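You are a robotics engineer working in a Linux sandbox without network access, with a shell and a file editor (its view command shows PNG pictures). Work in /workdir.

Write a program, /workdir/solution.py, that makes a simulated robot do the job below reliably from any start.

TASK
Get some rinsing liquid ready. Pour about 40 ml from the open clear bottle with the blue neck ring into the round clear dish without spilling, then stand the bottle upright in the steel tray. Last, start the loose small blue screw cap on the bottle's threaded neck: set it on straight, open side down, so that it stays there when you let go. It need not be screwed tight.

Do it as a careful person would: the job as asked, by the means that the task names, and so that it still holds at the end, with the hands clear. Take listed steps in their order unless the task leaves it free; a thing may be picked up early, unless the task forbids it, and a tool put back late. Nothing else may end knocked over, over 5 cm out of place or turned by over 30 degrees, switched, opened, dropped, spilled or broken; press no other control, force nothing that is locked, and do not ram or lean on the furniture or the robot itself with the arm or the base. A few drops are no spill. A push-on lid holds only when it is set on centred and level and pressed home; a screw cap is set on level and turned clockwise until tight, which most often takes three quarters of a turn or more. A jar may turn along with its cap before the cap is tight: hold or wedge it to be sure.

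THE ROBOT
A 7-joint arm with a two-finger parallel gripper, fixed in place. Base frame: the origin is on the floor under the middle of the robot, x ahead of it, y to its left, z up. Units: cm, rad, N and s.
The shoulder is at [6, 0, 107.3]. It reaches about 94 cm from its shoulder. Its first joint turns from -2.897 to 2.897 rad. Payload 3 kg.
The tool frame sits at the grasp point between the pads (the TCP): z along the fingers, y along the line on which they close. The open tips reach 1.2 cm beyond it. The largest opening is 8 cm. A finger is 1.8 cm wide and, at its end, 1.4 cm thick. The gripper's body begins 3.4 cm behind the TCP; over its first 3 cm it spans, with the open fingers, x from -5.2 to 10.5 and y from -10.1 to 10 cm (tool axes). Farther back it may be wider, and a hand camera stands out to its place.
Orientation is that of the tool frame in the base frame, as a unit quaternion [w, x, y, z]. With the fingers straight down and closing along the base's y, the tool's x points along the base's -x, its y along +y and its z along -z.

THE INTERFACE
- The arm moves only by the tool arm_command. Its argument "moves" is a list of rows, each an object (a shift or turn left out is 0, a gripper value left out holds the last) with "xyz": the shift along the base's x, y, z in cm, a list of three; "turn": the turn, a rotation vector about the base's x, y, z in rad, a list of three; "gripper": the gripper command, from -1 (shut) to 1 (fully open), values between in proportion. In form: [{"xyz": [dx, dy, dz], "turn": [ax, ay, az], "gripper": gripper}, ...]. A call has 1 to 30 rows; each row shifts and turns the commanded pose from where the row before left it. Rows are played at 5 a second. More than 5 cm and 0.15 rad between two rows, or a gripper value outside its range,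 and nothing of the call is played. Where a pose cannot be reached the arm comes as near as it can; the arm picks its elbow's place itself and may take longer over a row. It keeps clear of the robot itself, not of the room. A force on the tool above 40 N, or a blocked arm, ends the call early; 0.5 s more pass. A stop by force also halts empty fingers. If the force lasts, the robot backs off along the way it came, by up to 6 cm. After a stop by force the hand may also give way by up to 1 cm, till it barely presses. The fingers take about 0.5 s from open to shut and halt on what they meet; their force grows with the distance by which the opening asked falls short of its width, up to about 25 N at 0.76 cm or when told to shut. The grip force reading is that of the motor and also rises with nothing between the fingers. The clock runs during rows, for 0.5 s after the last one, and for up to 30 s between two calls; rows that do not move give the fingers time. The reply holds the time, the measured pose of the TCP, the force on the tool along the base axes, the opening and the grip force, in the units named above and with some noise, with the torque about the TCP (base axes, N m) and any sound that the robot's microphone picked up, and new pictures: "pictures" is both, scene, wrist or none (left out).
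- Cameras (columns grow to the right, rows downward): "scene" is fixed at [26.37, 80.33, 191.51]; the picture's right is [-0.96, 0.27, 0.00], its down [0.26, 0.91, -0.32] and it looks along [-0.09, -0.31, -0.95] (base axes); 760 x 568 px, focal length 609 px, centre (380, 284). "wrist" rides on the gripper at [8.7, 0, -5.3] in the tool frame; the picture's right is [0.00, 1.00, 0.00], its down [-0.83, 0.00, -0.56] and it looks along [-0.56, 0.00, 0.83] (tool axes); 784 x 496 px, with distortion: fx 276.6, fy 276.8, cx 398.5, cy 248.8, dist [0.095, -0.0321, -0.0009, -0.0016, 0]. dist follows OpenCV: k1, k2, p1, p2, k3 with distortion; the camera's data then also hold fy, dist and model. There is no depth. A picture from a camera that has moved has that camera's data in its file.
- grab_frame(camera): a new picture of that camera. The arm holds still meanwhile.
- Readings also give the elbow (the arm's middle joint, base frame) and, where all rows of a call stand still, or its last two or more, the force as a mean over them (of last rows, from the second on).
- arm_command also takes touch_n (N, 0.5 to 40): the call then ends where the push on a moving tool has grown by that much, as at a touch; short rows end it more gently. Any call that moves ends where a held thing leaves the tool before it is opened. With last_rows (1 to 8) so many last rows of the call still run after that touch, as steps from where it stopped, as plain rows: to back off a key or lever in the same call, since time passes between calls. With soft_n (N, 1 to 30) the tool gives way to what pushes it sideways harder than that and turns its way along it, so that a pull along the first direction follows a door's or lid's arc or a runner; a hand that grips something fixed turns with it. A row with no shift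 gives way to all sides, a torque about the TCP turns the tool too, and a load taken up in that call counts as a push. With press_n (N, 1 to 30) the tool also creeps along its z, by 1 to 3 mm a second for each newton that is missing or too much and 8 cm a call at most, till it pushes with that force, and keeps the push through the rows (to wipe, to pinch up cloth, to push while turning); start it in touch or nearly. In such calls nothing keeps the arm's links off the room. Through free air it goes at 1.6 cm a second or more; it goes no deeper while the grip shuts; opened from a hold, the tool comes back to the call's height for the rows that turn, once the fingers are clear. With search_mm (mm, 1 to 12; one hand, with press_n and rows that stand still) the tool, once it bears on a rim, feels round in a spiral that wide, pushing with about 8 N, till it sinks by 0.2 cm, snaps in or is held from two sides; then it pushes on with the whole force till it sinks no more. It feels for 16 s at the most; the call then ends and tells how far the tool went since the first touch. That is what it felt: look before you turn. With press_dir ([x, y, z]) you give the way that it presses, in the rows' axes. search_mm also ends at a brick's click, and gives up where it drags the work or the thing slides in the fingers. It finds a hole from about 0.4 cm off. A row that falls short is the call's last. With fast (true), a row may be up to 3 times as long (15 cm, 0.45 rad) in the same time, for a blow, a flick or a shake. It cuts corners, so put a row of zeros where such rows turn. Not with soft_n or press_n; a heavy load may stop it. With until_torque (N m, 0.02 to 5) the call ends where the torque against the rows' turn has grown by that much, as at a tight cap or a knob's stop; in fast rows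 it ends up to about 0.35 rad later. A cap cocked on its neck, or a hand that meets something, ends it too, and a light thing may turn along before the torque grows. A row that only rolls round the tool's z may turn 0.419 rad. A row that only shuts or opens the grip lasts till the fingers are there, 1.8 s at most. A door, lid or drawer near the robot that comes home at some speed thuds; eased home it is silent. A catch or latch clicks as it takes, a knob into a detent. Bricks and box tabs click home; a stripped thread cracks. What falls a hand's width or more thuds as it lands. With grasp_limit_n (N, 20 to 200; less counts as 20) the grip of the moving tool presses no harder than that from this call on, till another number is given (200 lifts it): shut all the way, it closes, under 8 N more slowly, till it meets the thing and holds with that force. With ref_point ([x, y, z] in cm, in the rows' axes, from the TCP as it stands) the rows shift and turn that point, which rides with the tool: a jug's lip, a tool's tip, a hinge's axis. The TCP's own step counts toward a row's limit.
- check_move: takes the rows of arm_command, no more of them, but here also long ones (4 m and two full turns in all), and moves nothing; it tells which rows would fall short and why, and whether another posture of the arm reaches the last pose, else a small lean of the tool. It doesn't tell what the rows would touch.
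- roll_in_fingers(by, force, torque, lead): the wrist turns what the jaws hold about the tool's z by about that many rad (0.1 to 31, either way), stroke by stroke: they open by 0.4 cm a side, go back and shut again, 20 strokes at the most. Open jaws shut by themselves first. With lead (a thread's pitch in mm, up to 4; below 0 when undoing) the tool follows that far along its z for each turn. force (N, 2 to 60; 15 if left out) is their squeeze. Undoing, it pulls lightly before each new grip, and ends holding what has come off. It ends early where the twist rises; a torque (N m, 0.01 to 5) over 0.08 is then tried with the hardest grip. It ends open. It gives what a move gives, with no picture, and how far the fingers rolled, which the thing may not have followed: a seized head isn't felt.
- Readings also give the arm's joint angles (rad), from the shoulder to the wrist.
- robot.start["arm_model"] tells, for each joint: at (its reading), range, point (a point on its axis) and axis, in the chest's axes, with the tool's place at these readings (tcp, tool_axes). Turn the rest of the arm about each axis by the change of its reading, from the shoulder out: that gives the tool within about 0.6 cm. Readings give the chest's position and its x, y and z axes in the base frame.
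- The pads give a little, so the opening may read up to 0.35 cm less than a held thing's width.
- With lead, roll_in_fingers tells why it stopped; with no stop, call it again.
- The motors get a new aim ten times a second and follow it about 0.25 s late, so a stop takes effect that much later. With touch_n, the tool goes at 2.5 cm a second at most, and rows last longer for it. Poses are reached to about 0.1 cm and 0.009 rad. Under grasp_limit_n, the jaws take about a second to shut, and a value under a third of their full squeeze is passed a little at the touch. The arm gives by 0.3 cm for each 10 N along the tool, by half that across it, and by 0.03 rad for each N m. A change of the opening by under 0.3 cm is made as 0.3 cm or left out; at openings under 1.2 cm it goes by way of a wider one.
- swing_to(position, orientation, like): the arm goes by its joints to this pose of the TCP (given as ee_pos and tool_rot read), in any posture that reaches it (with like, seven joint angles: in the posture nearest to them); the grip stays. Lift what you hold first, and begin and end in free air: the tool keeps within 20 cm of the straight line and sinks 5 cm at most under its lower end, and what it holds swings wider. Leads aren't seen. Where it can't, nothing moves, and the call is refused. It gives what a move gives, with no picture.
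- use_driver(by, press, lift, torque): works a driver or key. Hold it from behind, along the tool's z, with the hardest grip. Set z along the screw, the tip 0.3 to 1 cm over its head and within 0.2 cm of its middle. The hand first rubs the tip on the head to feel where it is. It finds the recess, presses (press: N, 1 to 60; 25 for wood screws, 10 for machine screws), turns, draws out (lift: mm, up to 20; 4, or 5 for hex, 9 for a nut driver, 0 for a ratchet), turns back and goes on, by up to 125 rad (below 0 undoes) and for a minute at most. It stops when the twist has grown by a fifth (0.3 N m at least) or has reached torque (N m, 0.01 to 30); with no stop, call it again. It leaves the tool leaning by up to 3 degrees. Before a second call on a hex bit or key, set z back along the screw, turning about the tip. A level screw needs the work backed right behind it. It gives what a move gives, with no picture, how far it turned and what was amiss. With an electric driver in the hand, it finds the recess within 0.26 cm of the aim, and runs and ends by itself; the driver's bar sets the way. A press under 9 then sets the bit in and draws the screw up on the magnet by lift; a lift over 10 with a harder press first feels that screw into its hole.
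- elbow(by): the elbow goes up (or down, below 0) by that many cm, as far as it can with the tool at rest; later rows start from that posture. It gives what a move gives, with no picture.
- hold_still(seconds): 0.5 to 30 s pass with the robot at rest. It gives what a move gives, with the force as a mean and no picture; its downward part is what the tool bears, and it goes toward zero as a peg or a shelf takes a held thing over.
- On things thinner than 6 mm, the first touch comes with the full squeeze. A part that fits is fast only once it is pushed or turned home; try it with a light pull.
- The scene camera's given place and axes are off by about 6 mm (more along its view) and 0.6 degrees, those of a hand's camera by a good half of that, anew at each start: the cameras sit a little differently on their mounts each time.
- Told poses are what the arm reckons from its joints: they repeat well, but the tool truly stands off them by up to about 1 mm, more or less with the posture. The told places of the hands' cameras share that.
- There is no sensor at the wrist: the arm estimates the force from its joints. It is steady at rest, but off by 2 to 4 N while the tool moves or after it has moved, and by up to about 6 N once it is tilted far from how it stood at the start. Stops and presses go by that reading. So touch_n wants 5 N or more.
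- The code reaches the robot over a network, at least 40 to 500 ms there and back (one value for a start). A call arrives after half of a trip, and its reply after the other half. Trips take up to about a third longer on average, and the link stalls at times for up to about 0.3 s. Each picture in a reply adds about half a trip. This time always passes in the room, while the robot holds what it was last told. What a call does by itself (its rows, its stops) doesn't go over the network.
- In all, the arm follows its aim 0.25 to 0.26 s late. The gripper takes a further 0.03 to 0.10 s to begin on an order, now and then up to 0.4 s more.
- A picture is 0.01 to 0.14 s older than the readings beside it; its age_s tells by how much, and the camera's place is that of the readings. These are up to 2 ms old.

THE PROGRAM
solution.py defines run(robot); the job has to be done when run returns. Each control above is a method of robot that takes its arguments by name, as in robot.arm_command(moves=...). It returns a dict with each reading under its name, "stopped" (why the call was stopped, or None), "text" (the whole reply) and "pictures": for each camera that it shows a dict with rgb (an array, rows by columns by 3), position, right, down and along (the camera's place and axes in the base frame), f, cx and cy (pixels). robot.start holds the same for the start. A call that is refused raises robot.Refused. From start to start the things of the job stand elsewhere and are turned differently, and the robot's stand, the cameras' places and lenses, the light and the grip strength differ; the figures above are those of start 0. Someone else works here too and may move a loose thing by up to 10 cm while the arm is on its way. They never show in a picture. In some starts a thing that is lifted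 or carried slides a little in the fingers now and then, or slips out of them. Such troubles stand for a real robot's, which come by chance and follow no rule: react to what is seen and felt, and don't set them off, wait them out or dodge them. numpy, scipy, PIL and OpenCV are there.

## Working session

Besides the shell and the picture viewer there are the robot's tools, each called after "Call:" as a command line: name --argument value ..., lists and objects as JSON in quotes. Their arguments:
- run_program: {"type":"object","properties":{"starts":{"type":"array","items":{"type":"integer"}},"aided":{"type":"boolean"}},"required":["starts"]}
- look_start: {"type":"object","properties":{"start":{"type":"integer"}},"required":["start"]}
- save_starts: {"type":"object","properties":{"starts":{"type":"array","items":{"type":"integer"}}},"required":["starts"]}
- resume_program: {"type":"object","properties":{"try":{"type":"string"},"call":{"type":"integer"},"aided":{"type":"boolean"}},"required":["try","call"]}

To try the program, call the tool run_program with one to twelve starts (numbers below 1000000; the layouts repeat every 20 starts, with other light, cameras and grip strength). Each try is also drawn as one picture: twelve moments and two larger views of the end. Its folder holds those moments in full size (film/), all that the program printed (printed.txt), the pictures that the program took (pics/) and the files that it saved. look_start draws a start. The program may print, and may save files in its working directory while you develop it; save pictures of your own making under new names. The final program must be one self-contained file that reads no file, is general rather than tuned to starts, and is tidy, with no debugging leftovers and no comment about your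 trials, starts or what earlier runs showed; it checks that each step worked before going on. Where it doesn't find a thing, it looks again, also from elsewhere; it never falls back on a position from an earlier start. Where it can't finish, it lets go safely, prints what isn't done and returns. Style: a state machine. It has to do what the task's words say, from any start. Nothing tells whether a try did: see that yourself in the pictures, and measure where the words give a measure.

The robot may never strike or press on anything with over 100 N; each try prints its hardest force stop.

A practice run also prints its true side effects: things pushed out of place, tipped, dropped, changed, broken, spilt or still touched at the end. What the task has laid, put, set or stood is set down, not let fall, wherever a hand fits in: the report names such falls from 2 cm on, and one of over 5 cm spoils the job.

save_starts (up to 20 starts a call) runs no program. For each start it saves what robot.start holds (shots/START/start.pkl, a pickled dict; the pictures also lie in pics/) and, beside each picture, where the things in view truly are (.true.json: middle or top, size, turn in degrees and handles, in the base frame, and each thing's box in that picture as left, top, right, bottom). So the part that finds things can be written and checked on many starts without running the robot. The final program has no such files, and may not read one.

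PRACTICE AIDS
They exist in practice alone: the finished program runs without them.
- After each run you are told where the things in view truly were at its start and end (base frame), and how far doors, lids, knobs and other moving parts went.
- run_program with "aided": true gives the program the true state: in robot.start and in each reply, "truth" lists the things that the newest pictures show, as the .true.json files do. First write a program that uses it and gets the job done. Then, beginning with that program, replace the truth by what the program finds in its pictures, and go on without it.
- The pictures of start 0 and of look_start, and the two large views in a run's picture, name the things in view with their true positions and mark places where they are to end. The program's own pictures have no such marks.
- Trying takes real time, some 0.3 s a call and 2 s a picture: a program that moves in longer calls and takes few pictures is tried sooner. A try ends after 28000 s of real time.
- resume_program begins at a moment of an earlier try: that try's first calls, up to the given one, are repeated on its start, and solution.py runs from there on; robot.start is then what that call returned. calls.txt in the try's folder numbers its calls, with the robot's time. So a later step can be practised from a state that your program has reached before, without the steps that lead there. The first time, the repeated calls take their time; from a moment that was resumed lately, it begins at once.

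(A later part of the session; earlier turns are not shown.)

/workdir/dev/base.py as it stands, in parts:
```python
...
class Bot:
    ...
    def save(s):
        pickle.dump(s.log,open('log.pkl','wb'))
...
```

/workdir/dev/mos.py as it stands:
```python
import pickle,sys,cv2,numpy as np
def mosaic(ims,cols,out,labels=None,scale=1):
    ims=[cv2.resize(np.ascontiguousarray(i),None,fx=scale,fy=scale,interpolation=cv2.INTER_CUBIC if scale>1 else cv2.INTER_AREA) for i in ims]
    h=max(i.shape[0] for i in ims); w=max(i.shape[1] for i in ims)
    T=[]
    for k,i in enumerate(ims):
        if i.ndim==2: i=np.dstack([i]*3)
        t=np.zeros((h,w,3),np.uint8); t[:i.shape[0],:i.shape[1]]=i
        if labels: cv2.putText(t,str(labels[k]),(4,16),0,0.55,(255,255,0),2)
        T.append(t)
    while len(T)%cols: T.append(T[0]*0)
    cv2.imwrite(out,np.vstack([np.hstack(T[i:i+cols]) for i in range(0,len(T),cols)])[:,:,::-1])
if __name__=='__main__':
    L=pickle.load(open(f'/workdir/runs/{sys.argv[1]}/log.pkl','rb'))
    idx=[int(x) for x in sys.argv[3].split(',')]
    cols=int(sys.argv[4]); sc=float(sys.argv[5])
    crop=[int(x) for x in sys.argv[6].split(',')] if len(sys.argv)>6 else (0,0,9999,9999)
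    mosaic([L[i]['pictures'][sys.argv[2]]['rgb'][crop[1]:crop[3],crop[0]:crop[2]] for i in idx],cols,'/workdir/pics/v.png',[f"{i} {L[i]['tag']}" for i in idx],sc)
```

View /workdir/pics/v.png

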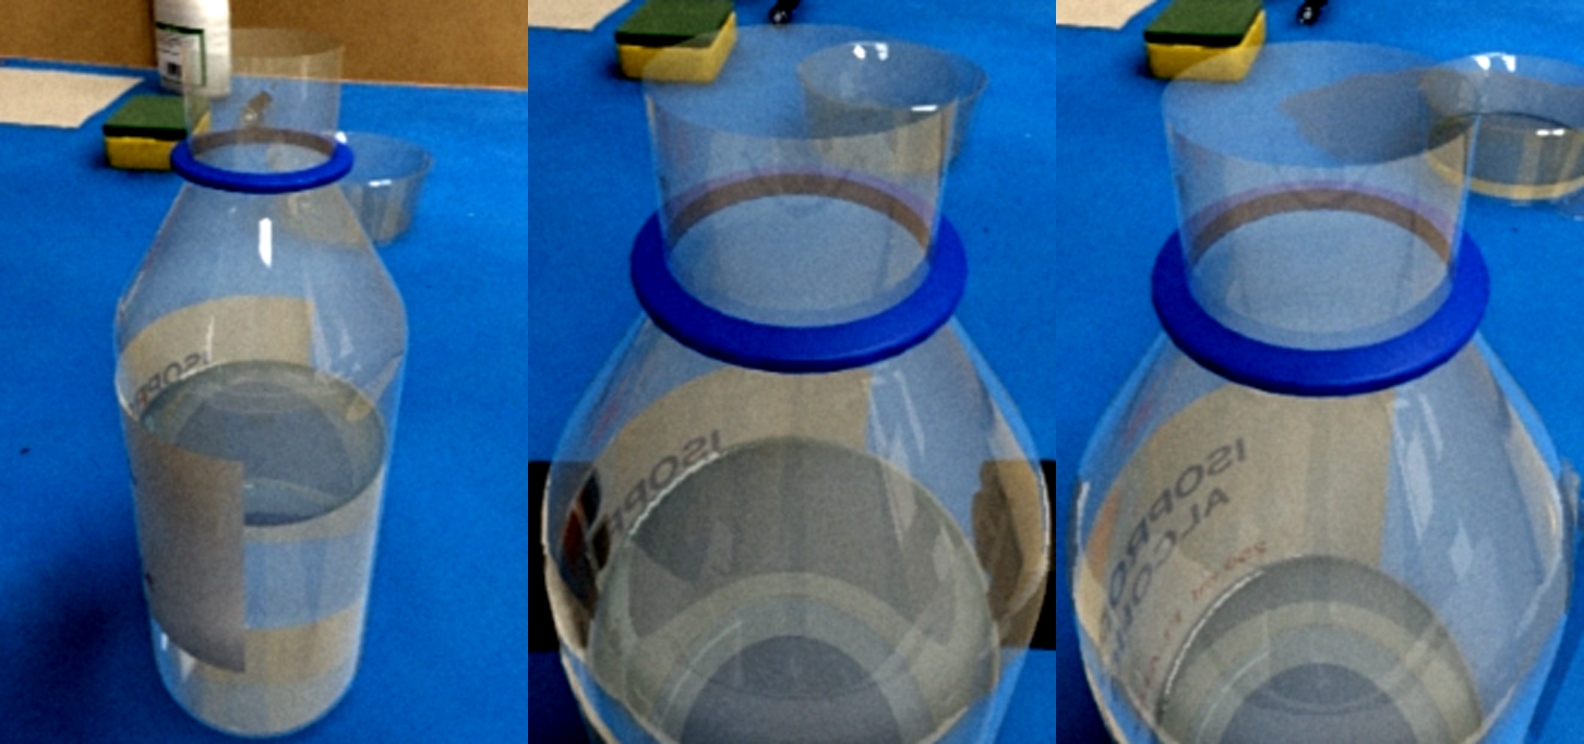

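```bash
cd /workdir/dev; cat > vis0.py <<'EOF'
import numpy as np, cv2
from scipy.spatial.transform import Rotation as Rot
from scipy.optimize import least_squares
from scipy import ndimage
class View:
    def __init__(s,pic,mount=np.zeros(6)):
        s.pic=pic; s.rgb=pic['rgb']
        s.told=np.c_[pic['right'],pic['down'],pic['along']]
        u,_,vt=np.linalg.svd(s.told); s.told=u@vt
        s.f=np.array([pic['f'],pic.get('fy',pic['f'])]); s.c=np.array([pic['cx'],pic['cy']])
        s.dist=np.array(pic.get('dist',np.zeros(5)),float)
        s.set(mount)
    def set(s,m):
        s.pos=np.array(s.pic['position'])+s.told@m[:3]; s.R=s.told@Rot.from_rotvec(m[3:]).as_matrix(); return s
    def project(s,P):
        Q=(np.asarray(P)-s.pos)@s.R; z=np.maximum(Q[...,2],1e-3); x=Q[...,0]/z; y=Q[...,1]/z
        k1,k2,p1,p2,k3=s.dist; r2=x*x+y*y; rc=np.minimum(r2,3.2); k=1+rc*(k1+rc*(k2+rc*k3))
        return np.stack([x*k+2*p1*x*y+p2*(r2+2*x*x),y*k+p1*(r2+2*y*y)+2*p2*x*y],-1)*s.f+s.c
    def ray(s,uv):
        uv=np.asarray(uv,float); K=np.array([[s.f[0],0,s.c[0]],[0,s.f[1],s.c[1]],[0,0,1]])
        xy=cv2.undistortPointsIter(uv.reshape(-1,1,2),K,s.dist,None,None,(cv2.TERM_CRITERIA_COUNT,20,0)).reshape(uv.shape)
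        d=np.concatenate([xy,np.ones(uv.shape[:-1]+(1,))],-1)@s.R.T
        return d/np.linalg.norm(d,axis=-1,keepdims=True)
    def hit(s,uv,z):
        d=s.ray(uv); return s.pos+d*((z-s.pos[2])/d[...,2])[...,None]
def sample(img,uv):
    sh=uv.shape[:-1]; m=uv.reshape(-1,2)
    if img.ndim==2: return ndimage.map_coordinates(img,[m[:,1],m[:,0]],order=1,mode='nearest').reshape(sh)
    return np.stack([sample(img[...,k],uv) for k in range(img.shape[2])],-1)
def torus(v,c,Rc,t,ang,axis=np.eye(3)):
    e=np.c_[np.cos(ang),np.sin(ang),0*ang]@axis.T; tg=np.c_[-np.sin(ang),np.cos(ang),0*ang]@axis.T
    P=c+Rc*e; n=np.cross(tg,P-v.pos); n/=np.linalg.norm(n,axis=1)[:,None]
    n*=np.sign((n*e).sum(1))[:,None]
    return P+t*n,n
EOF
cat > t2.py <<'EOF'
import pickle
from vis0 import *
from mos import mosaic
np.set_printoptions(precision=3,suppress=True,linewidth=160)
L=pickle.load(open('/workdir/runs/003_start13/log.pkl','rb'))
st=pickle.load(open('/workdir/shots/13/start.pkl','rb'))
V=[View(st['pictures']['wrist'])]+[View(L[i]['pictures']['wrist']) for i in (1,2,3,4,5,6)]
x=np.r_[np.zeros(6),22.5,60,98.9,1.45,0.12]
def feat(rgb):
    a=rgb.astype(np.float32); return cv2.GaussianBlur(a[...,2]-1.3*a[...,1],(0,0),0.7)
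F=[feat(v.rgb) for v in V]
for it,W in enumerate((14,8,4,3,2,2)):
    obs=[]
    for v,f in zip(V,F):
        v.set(x[:6]); a0=np.arctan2(*(v.pos-x[6:9])[[1,0]])
        ang=a0+np.radians(np.linspace(-115,115,60))
        P,n=torus(v,x[6:9],x[9],x[10],ang); uv=v.project(P); nn=v.project(P+0.01*n)-uv
        tg=np.gradient(uv,axis=0); nrm=np.c_[tg[:,1],-tg[:,0]]; nrm/=np.linalg.norm(nrm,axis=1)[:,None]; nrm*=np.sign((nrm*nn).sum(1))[:,None]
        s=np.arange(-W,W+.01,0.1); pr=sample(f,uv[:,None]+s[None,:,None]*nrm[:,None])
        g=-ndimage.gaussian_filter1d(pr,5,axis=1,order=1); k=g.argmax(1)
        obs.append((ang,uv+s[k][:,None]*nrm,nrm))
    def res(x,sep=False):
        r=[]
        for v,(ang,e,nrm) in zip(V,obs):
            v.set(x[:6]); P,n=torus(v,x[6:9],x[9],x[10],ang); r.append(((v.project(P)-e)*nrm).sum(1))
        if sep: return r
        return np.r_[np.concatenate(r),x[:3]/0.3*1,x[3:6]/0.006*1,(x[6:8]-[22.5,60])/0.05]
    x=least_squares(res,x,loss='soft_l1',f_scale=0.4).x
    print(x,[round(float(np.median(abs(r))),2) for r in res(x,True)])
np.save('m13.npy',x)
ims=[]
for v,(ang,e,nrm) in zip(V,obs):
    c=v.project(x[6:9]); r=int(277*2.6/np.linalg.norm(v.pos-x[6:9])*1.3); S=380/(2*r)
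    M=np.array([[S,0,190-S*c[0]],[0,S,190-S*c[1]]]); im=cv2.warpAffine(v.rgb,M,(380,380),flags=cv2.INTER_CUBIC)
    for p in v.project(torus(v,x[6:9],x[9],x[10],np.linspace(0,6.28,50))[0]): cv2.circle(im,tuple(np.round(M@np.r_[p,1]).astype(int)),1,(255,255,0),-1)
    ims.append(im)
mosaic(ims,4,'/workdir/pics/v.png')
EOF
python3 t2.py
```

```text
[-0.184 -0.094  0.462  0.     0.009 -0.001 22.368 59.864 99.111  1.375  0.086] [0.1, 0.25, 0.17, 0.3, 0.44, 0.37, 0.21]
[-0.174 -0.138  0.445 -0.001  0.009 -0.001 22.405 59.857 99.138  1.389  0.095] [0.1, 0.19, 0.11, 0.29, 0.33, 0.15, 0.18]
[-0.172 -0.145  0.441 -0.001  0.009 -0.001 22.41  59.856 99.141  1.394  0.092] [0.14, 0.19, 0.1, 0.33, 0.29, 0.13, 0.2]
[-0.173 -0.143  0.443 -0.001  0.009 -0.001 22.408 59.857 99.14   1.392  0.093] [0.12, 0.2, 0.11, 0.29, 0.3, 0.18, 0.19]
[-0.172 -0.142  0.443 -0.001  0.009 -0.001 22.409 59.856 99.139  1.393  0.093] [0.14, 0.19, 0.1, 0.3, 0.3, 0.15, 0.18]
[-0.171 -0.143  0.443 -0.001  0.009 -0.001 22.409 59.855 99.14   1.392  0.094] [0.11, 0.2, 0.1, 0.3, 0.31, 0.19, 0.19]
```

View /workdir/pics/v.png

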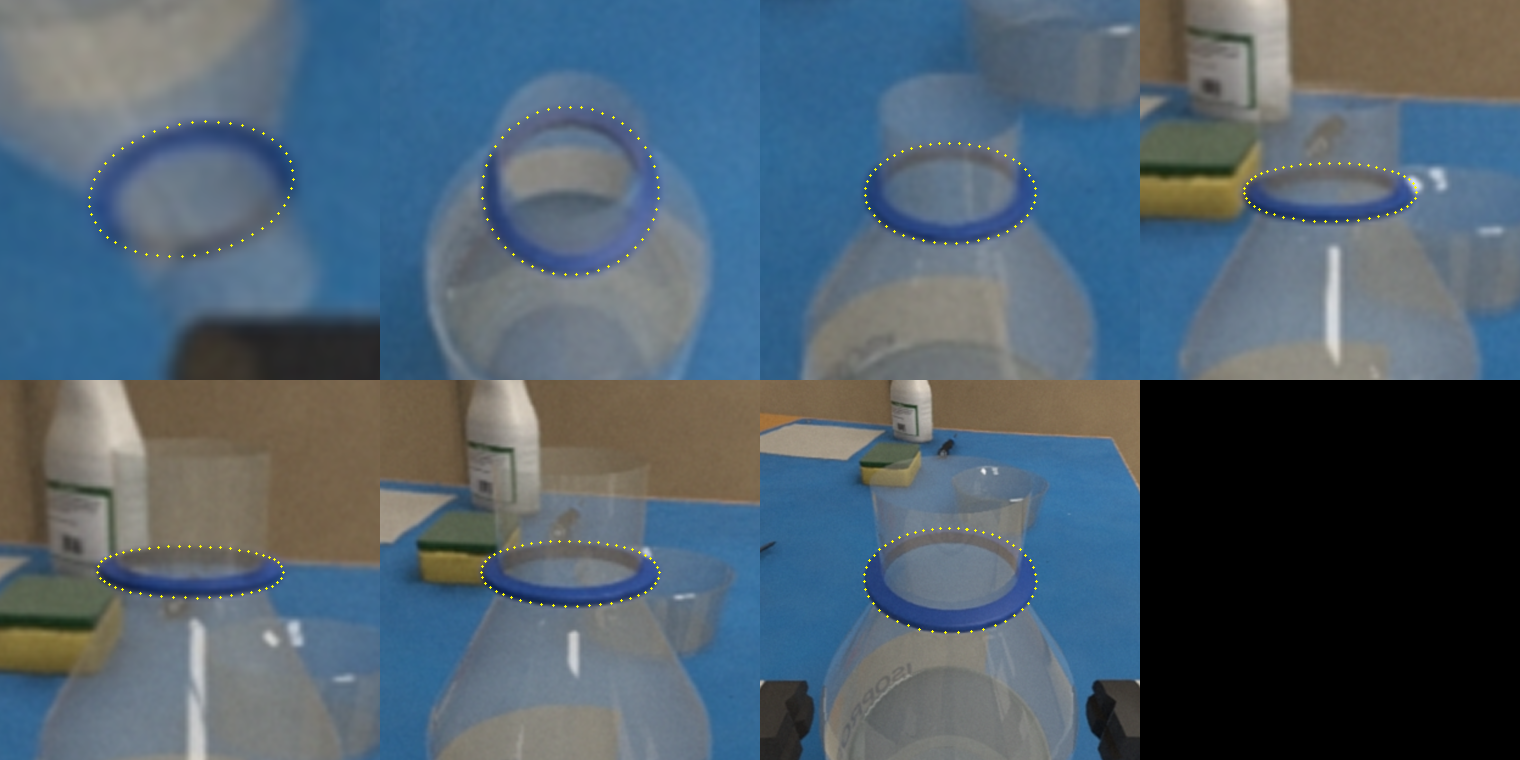

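```bash
cd /workdir/dev; cat > t3.py <<'EOF'
import pickle
from vis0 import *
from mos import mosaic
L=pickle.load(open('/workdir/runs/003_start13/log.pkl','rb'))
x=np.load('m13.npy'); c=np.r_[x[6:8],86.0]
ims=[]
for i in (3,5,6):
    v=View(L[i]['pictures']['wrist'],x[:6])
    d=c-v.pos; d[2]=0; d/=np.linalg.norm(d); rt=np.array([d[1],-d[0],0])
    # rows: height, columns: signed radius, sampled at the left/right tangent points of each circle
    S=55; zz=np.arange(16,-1,-1/S); rr=np.arange(-4,4,1/S); D=np.linalg.norm((c-v.pos)[:2])
    s=rr/D
    P=c+(rr*np.sqrt(1-s*s))[None,:,None]*rt-(rr*s)[None,:,None]*d+zz[:,None,None]*np.array([0,0,1.])
    im=sample(v.rgb.astype(float),v.project(P)); im=np.clip((im-60)*2.2,0,255).astype(np.uint8)
    for z in range(0,16):
        y=int((16-z)*S); cv2.line(im,(0,y),(25,y),(255,255,0)); cv2.putText(im,str(z),(28,y+4),0,0.4,(255,255,0))
    prof=[(2.8,0.4),(2.8,10.0),(2.65,10.6),(1.25,12.95),(1.25,14.8)]
    for r,z in prof:
        for sg in (-1,1): cv2.circle(im,(int((4+sg*r)*S),int((16-z)*S)),2,(255,0,0),-1)
    ims.append(im)
mosaic(ims,3,'/workdir/pics/v.png')
EOF
python3 t3.py
```

```text
(no output)
```

View /workdir/pics/v.png

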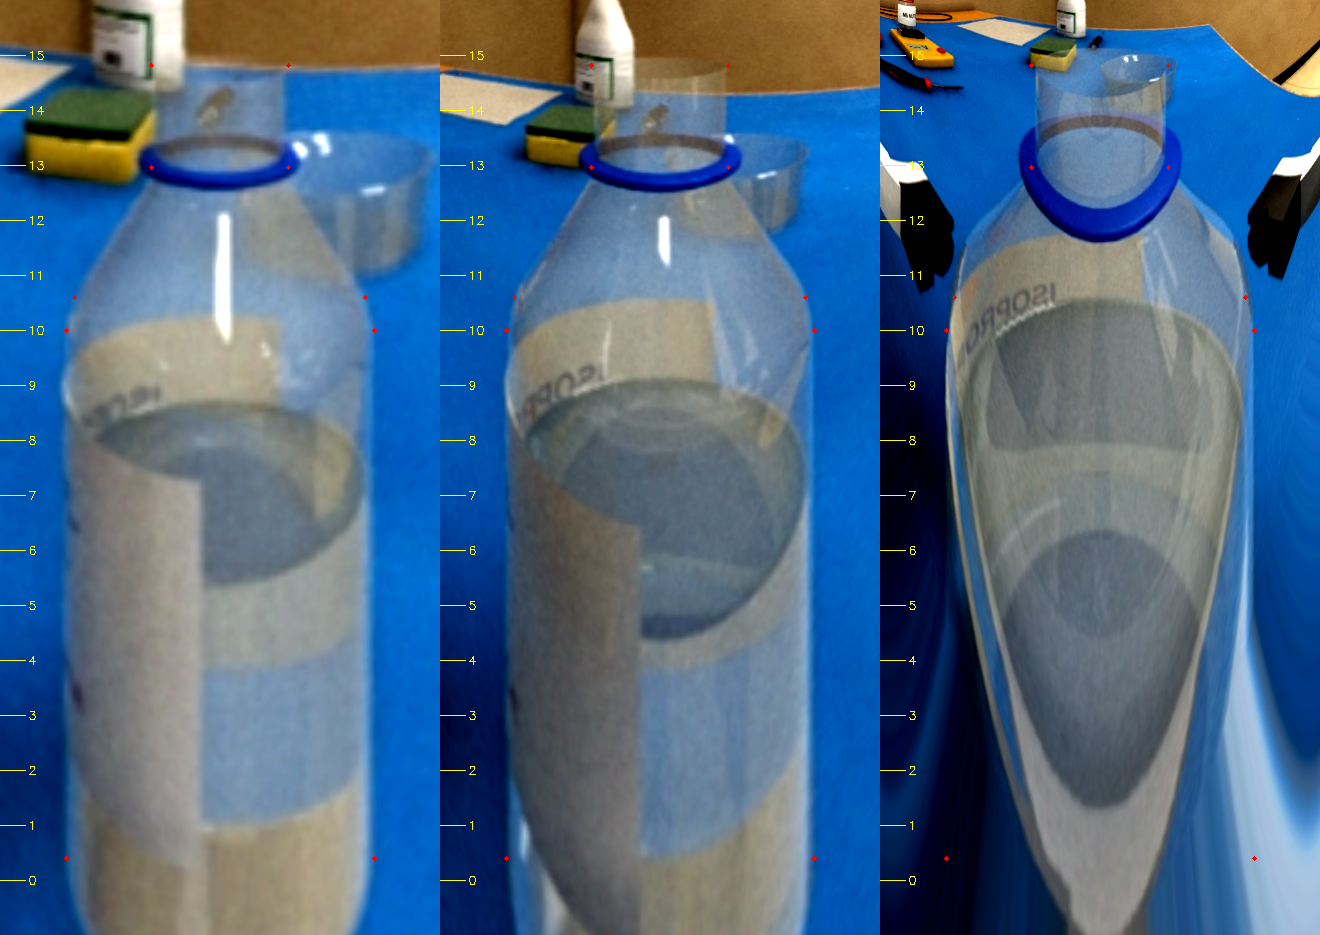

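```bash
cd /workdir/dev; cat > t4.py <<'EOF'
import pickle
from vis0 import *
from mos import mosaic
L=pickle.load(open('/workdir/runs/003_start13/log.pkl','rb'))
x=np.load('m13.npy'); c=np.r_[x[6:8],86.0]
ims=[]
for i in (2,3,4,5,6,9,101,102):
    v=View(L[i]['pictures']['wrist'],x[:6])
    g=cv2.GaussianBlur(np.log(v.rgb.astype(np.float32).mean(2)+10),(0,0),0.8)
    gx=cv2.Sobel(g,cv2.CV_32F,1,0)/8; gy=cv2.Sobel(g,cv2.CV_32F,0,1)/8
    a0=np.arctan2(*(c-v.pos)[[1,0]])
    out=[]
    for nm,ang in (('far',a0+np.radians(np.linspace(-85,85,60))),('near',a0+np.radians(np.linspace(110,250,60)))):
        zz=np.arange(10,1,-0.02); rr=np.arange(2.2,3.0,0.02)
        e=np.c_[np.cos(ang),np.sin(ang),0*ang]
        P=c+rr[None,:,None,None]*e+zz[:,None,None,None]*np.array([0,0,1.])
        uv=v.project(P); tg=np.gradient(uv,axis=2); n=np.stack([-tg[...,1],tg[...,0]],-1); n/=np.linalg.norm(n,axis=-1,keepdims=True)
        s=sample(gx,uv)*n[...,0]+sample(gy,uv)*n[...,1]
        s=np.tanh(s/0.02).mean(2)
        k=np.unravel_index(s.argmax(),s.shape); out.append((nm,round(zz[k[0]],2),round(rr[k[1]],2),round(s.max(),2)))
        ims.append(cv2.resize(np.clip(128+s*128,0,255).astype(np.uint8),None,fx=2,fy=1))
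    print(i,out)
mosaic(ims,16,'/workdir/pics/v.png')
EOF
python3 t4.py
```

```text
2 [('far', np.float64(7.26), np.float64(2.68), np.float64(0.79)), ('near', np.float64(8.94), np.float64(2.68), np.float64(0.51))]
3 [('far', np.float64(7.54), np.float64(2.34), np.float64(0.78)), ('near', np.float64(7.16), np.float64(2.58), np.float64(0.42))]
4 [('far', np.float64(7.64), np.float64(2.2), np.float64(0.71)), ('near', np.float64(7.28), np.float64(2.58), np.float64(0.45))]
5 [('far', np.float64(7.36), np.float64(2.6), np.float64(0.92)), ('near', np.float64(7.34), np.float64(2.62), np.float64(0.56))]
6 [('far', np.float64(1.7), np.float64(2.2), np.float64(0.75)), ('near', np.float64(8.84), np.float64(2.44), np.float64(0.73))]
9 [('far', np.float64(1.76), np.float64(2.2), np.float64(0.74)), ('near', np.float64(9.3), np.float64(2.52), np.float64(0.55))]
101 [('far', np.float64(4.34), np.float64(2.46), np.float64(0.77)), ('near', np.float64(9.02), np.float64(2.46), np.float64(0.68))]
102 [('far', np.float64(4.04), np.float64(2.58), np.float64(0.4)), ('near', np.float64(3.72), np.float64(2.42), np.float64(0.4))]
```

```bash
cd /workdir/dev; cat > t5.py <<'EOF'
import pickle
from vis0 import *
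from mos import mosaic
L=pickle.load(open('/workdir/runs/003_start13/log.pkl','rb'))
ims=[]
def rect(d,a,b,off=(0,0,0)):
    v=View(d['pictures']['scene']); p=np.array(d['ee_pos']); w,x,y,z=d['tool_rot']; R=Rot.from_quat([x,y,z,w]).as_matrix()
    S=14; aa=np.arange(-17,17,1/S); bb=np.arange(-36,6,1/S)
    P=p+R@np.array(off)+aa[None,:,None]*R[:,a]+bb[:,None,None]*R[:,b]
    im=sample(v.rgb.astype(float),v.project(P)).astype(np.uint8)
    for k in range(-15,16,5):
        for m in range(-35,6,5):
            cv2.circle(im,(int((k+17)*S),int((m+36)*S)),2,(255,0,0) if k and m else (255,255,0),-1)
    print('view dir in tool',(R.T@(p-v.pos)/np.linalg.norm(p-v.pos)).round(2))
    return im
ims=[rect(L[4],1,2),rect(L[90],0,2),rect(L[74],0,2)]
mosaic(ims,3,'/workdir/pics/v.png')
EOF
python3 t5.py
```

```text
view dir in tool [-1.    0.   -0.07]
view dir in tool [-0.12  0.92  0.37]
view dir in tool [-0.25  0.9   0.36]
```

View /workdir/pics/v.png

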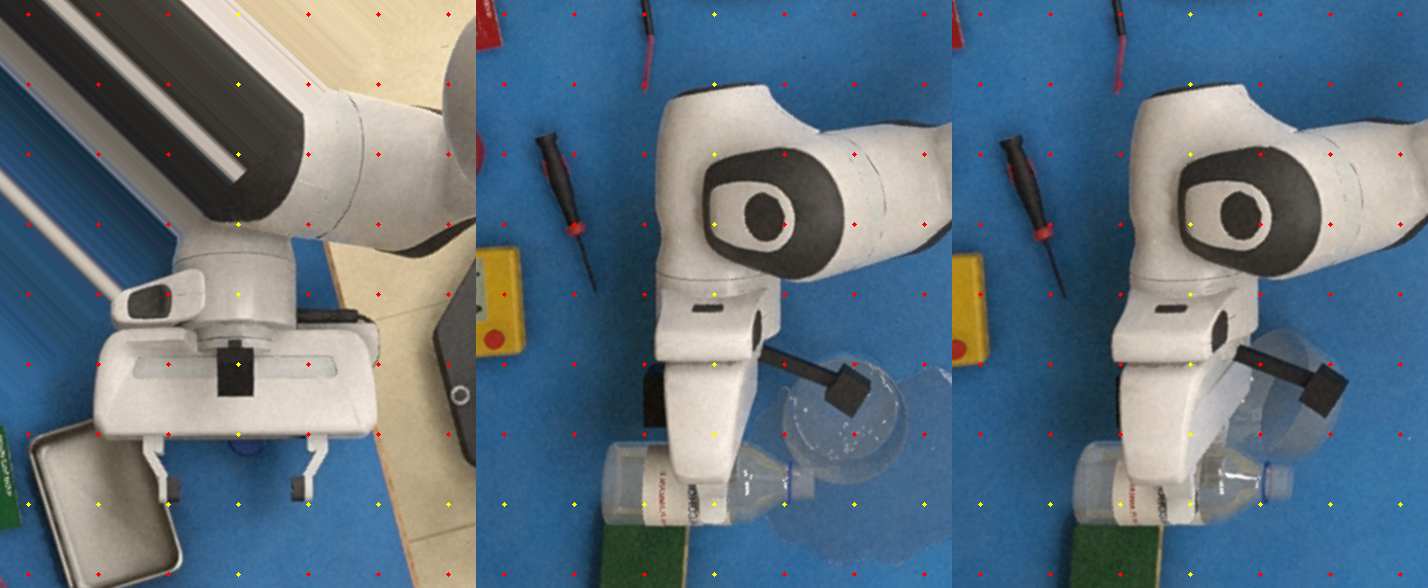

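Call:
save_starts --starts '[20,21,22,23,24,25,26,27,28,29,30,31,32,33,34,35,36,37,38,39]'

```text
shots/20: start.pkl, pics/000_scene.true.json, pics/000_wrist.true.json
shots/21: start.pkl, pics/000_scene.true.json, pics/000_wrist.true.json
shots/22: start.pkl, pics/000_scene.true.json, pics/000_wrist.true.json
shots/23: start.pkl, pics/000_scene.true.json, pics/000_wrist.true.json
shots/24: start.pkl, pics/000_scene.true.json, pics/000_wrist.true.json
shots/25: start.pkl, pics/000_scene.true.json, pics/000_wrist.true.json
shots/26: start.pkl, pics/000_scene.true.json, pics/000_wrist.true.json
shots/27: start.pkl, pics/000_scene.true.json, pics/000_wrist.true.json
shots/28: start.pkl, pics/000_scene.true.json, pics/000_wrist.true.json
shots/29: start.pkl, pics/000_scene.true.json, pics/000_wrist.true.json
shots/30: start.pkl, pics/000_scene.true.json, pics/000_wrist.true.json
shots/31: start.pkl, pics/000_scene.true.json, pics/000_wrist.true.json
shots/32: start.pkl, pics/000_scene.true.json, pics/000_wrist.true.json
shots/33: start.pkl, pics/000_scene.true.json, pics/000_wrist.true.json
shots/34: start.pkl, pics/000_scene.true.json, pics/000_wrist.true.json
shots/35: start.pkl, pics/000_scene.true.json, pics/000_wrist.true.json
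shots/36: start.pkl, pics/000_scene.true.json, pics/000_wrist.true.json
shots/37: start.pkl, pics/000_scene.true.json, pics/000_wrist.true.json
shots/38: start.pkl, pics/000_scene.true.json, pics/000_wrist.true.json
shots/39: start.pkl, pics/000_scene.true.json, pics/000_wrist.true.json
```

Call:
save_starts --starts '[40,41,42,43,44,45,46,47,48,49,50,51,52,53,54,55,56,57,58,59]'

```text
shots/40: start.pkl, pics/000_scene.true.json, pics/000_wrist.true.json
shots/41: start.pkl, pics/000_scene.true.json, pics/000_wrist.true.json
shots/42: start.pkl, pics/000_scene.true.json, pics/000_wrist.true.json
shots/43: start.pkl, pics/000_scene.true.json, pics/000_wrist.true.json
shots/44: start.pkl, pics/000_scene.true.json, pics/000_wrist.true.json
shots/45: start.pkl, pics/000_scene.true.json, pics/000_wrist.true.json
shots/46: start.pkl, pics/000_scene.true.json, pics/000_wrist.true.json
shots/47: start.pkl, pics/000_scene.true.json, pics/000_wrist.true.json
shots/48: start.pkl, pics/000_scene.true.json, pics/000_wrist.true.json
shots/49: start.pkl, pics/000_scene.true.json, pics/000_wrist.true.json
shots/50: start.pkl, pics/000_scene.true.json, pics/000_wrist.true.json
shots/51: start.pkl, pics/000_scene.true.json, pics/000_wrist.true.json
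shots/52: start.pkl, pics/000_scene.true.json, pics/000_wrist.true.json
shots/53: start.pkl, pics/000_scene.true.json, pics/000_wrist.true.json
shots/54: start.pkl, pics/000_scene.true.json, pics/000_wrist.true.json
shots/55: start.pkl, pics/000_scene.true.json, pics/000_wrist.true.json
shots/56: start.pkl, pics/000_scene.true.json, pics/000_wrist.true.json
shots/57: start.pkl, pics/000_scene.true.json, pics/000_wrist.true.json
shots/58: start.pkl, pics/000_scene.true.json, pics/000_wrist.true.json
shots/59: start.pkl, pics/000_scene.true.json, pics/000_wrist.true.json
```

```bash
cd /workdir/dev; cat > t6.py <<'EOF'
import pickle,json,os
from vis0 import *
from mos import mosaic
np.set_printoptions(precision=2,suppress=True,linewidth=160)
ims=[]
for s in range(0,60):
    d=pickle.load(open(f'../shots/{s}/start.pkl','rb')); T={t['name']:t for t in json.load(open(f'../shots/{s}/pics/000_scene.true.json'))['things'][::-1]}
    v=View(d['pictures']['scene']); a=v.rgb.astype(np.float32)
    m=(a[...,2]>a[...,0]*1.5+10)&(a[...,1]>a[...,0]*1.2)
    mat=np.median(a[m],axis=0)
    lg=np.log(cv2.GaussianBlur(a,(0,0),0.8)+15)-np.log(mat+15)
    u=lg[...,0]-lg[...,2]; w=lg[...,1]-lg[...,2]
    def at(n,dz):
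        c=np.array(T[n].get('centre',T[n].get('top')))+[0,0,dz]; p=v.project(c).astype(int); return p
    out=[]
    for n,dz in (('lid',.8),('rinsing dish',0),('steel parts tray',0)):
        p=at(n,dz); r=10 if n=='lid' else 6
        U=u[p[1]-r:p[1]+r,p[0]-r:p[0]+r];W=w[p[1]-r:p[1]+r,p[0]-r:p[0]+r];Lm=lg[p[1]-r:p[1]+r,p[0]-r:p[0]+r,2]
        k=W<np.percentile(W,20) if n=='lid' else W>-9
        out.append(np.array([np.median(U[k]),np.median(W[k]),np.median(Lm[k])]))
    if s%4==0: print(s,mat,*out,np.percentile(u[m],[5,95]),np.percentile(w[m],[5,95]))
    if s in (0,7,10,17,19,33,41,56):
        p=at('alcohol bottle',0)
        for F,sc in ((u,200),(w,500)):
            ims.append(np.clip(128+sc*cv2.getRectSubPix(F.astype(np.float32),(380,280),(float(p[0]),float(p[1]))),0,255).astype(np.uint8))
mosaic(ims,4,'/workdir/pics/v.png')
EOF
python3 t6.py
```

```text
0 [ 60. 124. 178.] [ 0.12 -0.16  0.01] [ 0.4   0.1  -0.12] [0.93 0.35 0.24] [-0.1   0.17] [-0.03  0.03]
4 [ 64. 124. 177.] [ 0.13 -0.14  0.02] [ 0.4   0.1  -0.14] [0.96 0.38 0.04] [-0.11  0.15] [-0.03  0.03]
8 [ 48. 108. 166.] [-0.07 -0.23  0.06] [ 0.46  0.13 -0.02] [ 1.06  0.42 -0.19] [-0.1   0.37] [-0.03  0.09]
12 [ 57. 113. 163.] [ 0.01 -0.21  0.06] [ 0.38  0.09 -0.07] [ 1.03  0.4  -0.11] [-0.09  0.16] [-0.03  0.03]
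16 [ 66. 128. 184.] [ 0.11 -0.16 -0.03] [ 0.38  0.1  -0.09] [ 0.97  0.38 -0.01] [-0.1  0.2] [-0.03  0.04]
20 [ 68. 137. 193.] [ 0.01 -0.21  0.03] [ 0.42  0.1  -0.08] [ 1.02  0.39 -0.03] [-0.1   0.23] [-0.03  0.04]
24 [ 62. 126. 185.] [ 0.14 -0.15  0.11] [ 0.36  0.09 -0.06] [0.96 0.36 0.27] [-0.1   0.17] [-0.03  0.03]
28 [ 60. 117. 172.] [-0.02 -0.21 -0.17] [ 0.41  0.11 -0.07] [ 0.99  0.41 -0.24] [-0.11  0.2 ] [-0.03  0.04]
32 [ 67. 131. 186.] [ 0.03 -0.2   0.06] [ 0.36  0.09 -0.06] [ 1.    0.38 -0.02] [-0.08  0.15] [-0.03  0.03]
36 [ 59. 119. 173.] [ 0.14 -0.14  0.07] [ 0.37  0.09 -0.12] [0.98 0.39 0.11] [-0.1   0.16] [-0.02  0.04]
40 [ 57. 115. 161.] [ 0.03 -0.2   0.05] [ 0.43  0.11 -0.09] [1.01 0.39 0.02] [-0.1   0.24] [-0.03  0.05]
44 [ 51.  96. 136.] [ 0.05 -0.18  0.05] [ 0.39  0.1  -0.12] [0.98 0.39 0.06] [-0.1   0.13] [-0.03  0.02]
48 [ 65. 125. 173.] [-0.04 -0.2  -0.2 ] [ 0.41  0.11 -0.11] [ 0.99  0.4  -0.16] [-0.11  0.14] [-0.03  0.03]
52 [ 63. 116. 156.] [ 0.12 -0.15  0.08] [ 0.34  0.09 -0.09] [0.97 0.39 0.06] [-0.11  0.12] [-0.03  0.03]
56 [ 50.  96. 132.] [ 0.17 -0.12 -0.  ] [ 0.38  0.09 -0.1 ] [0.94 0.38 0.2 ] [-0.08  0.15] [-0.02  0.04]
```

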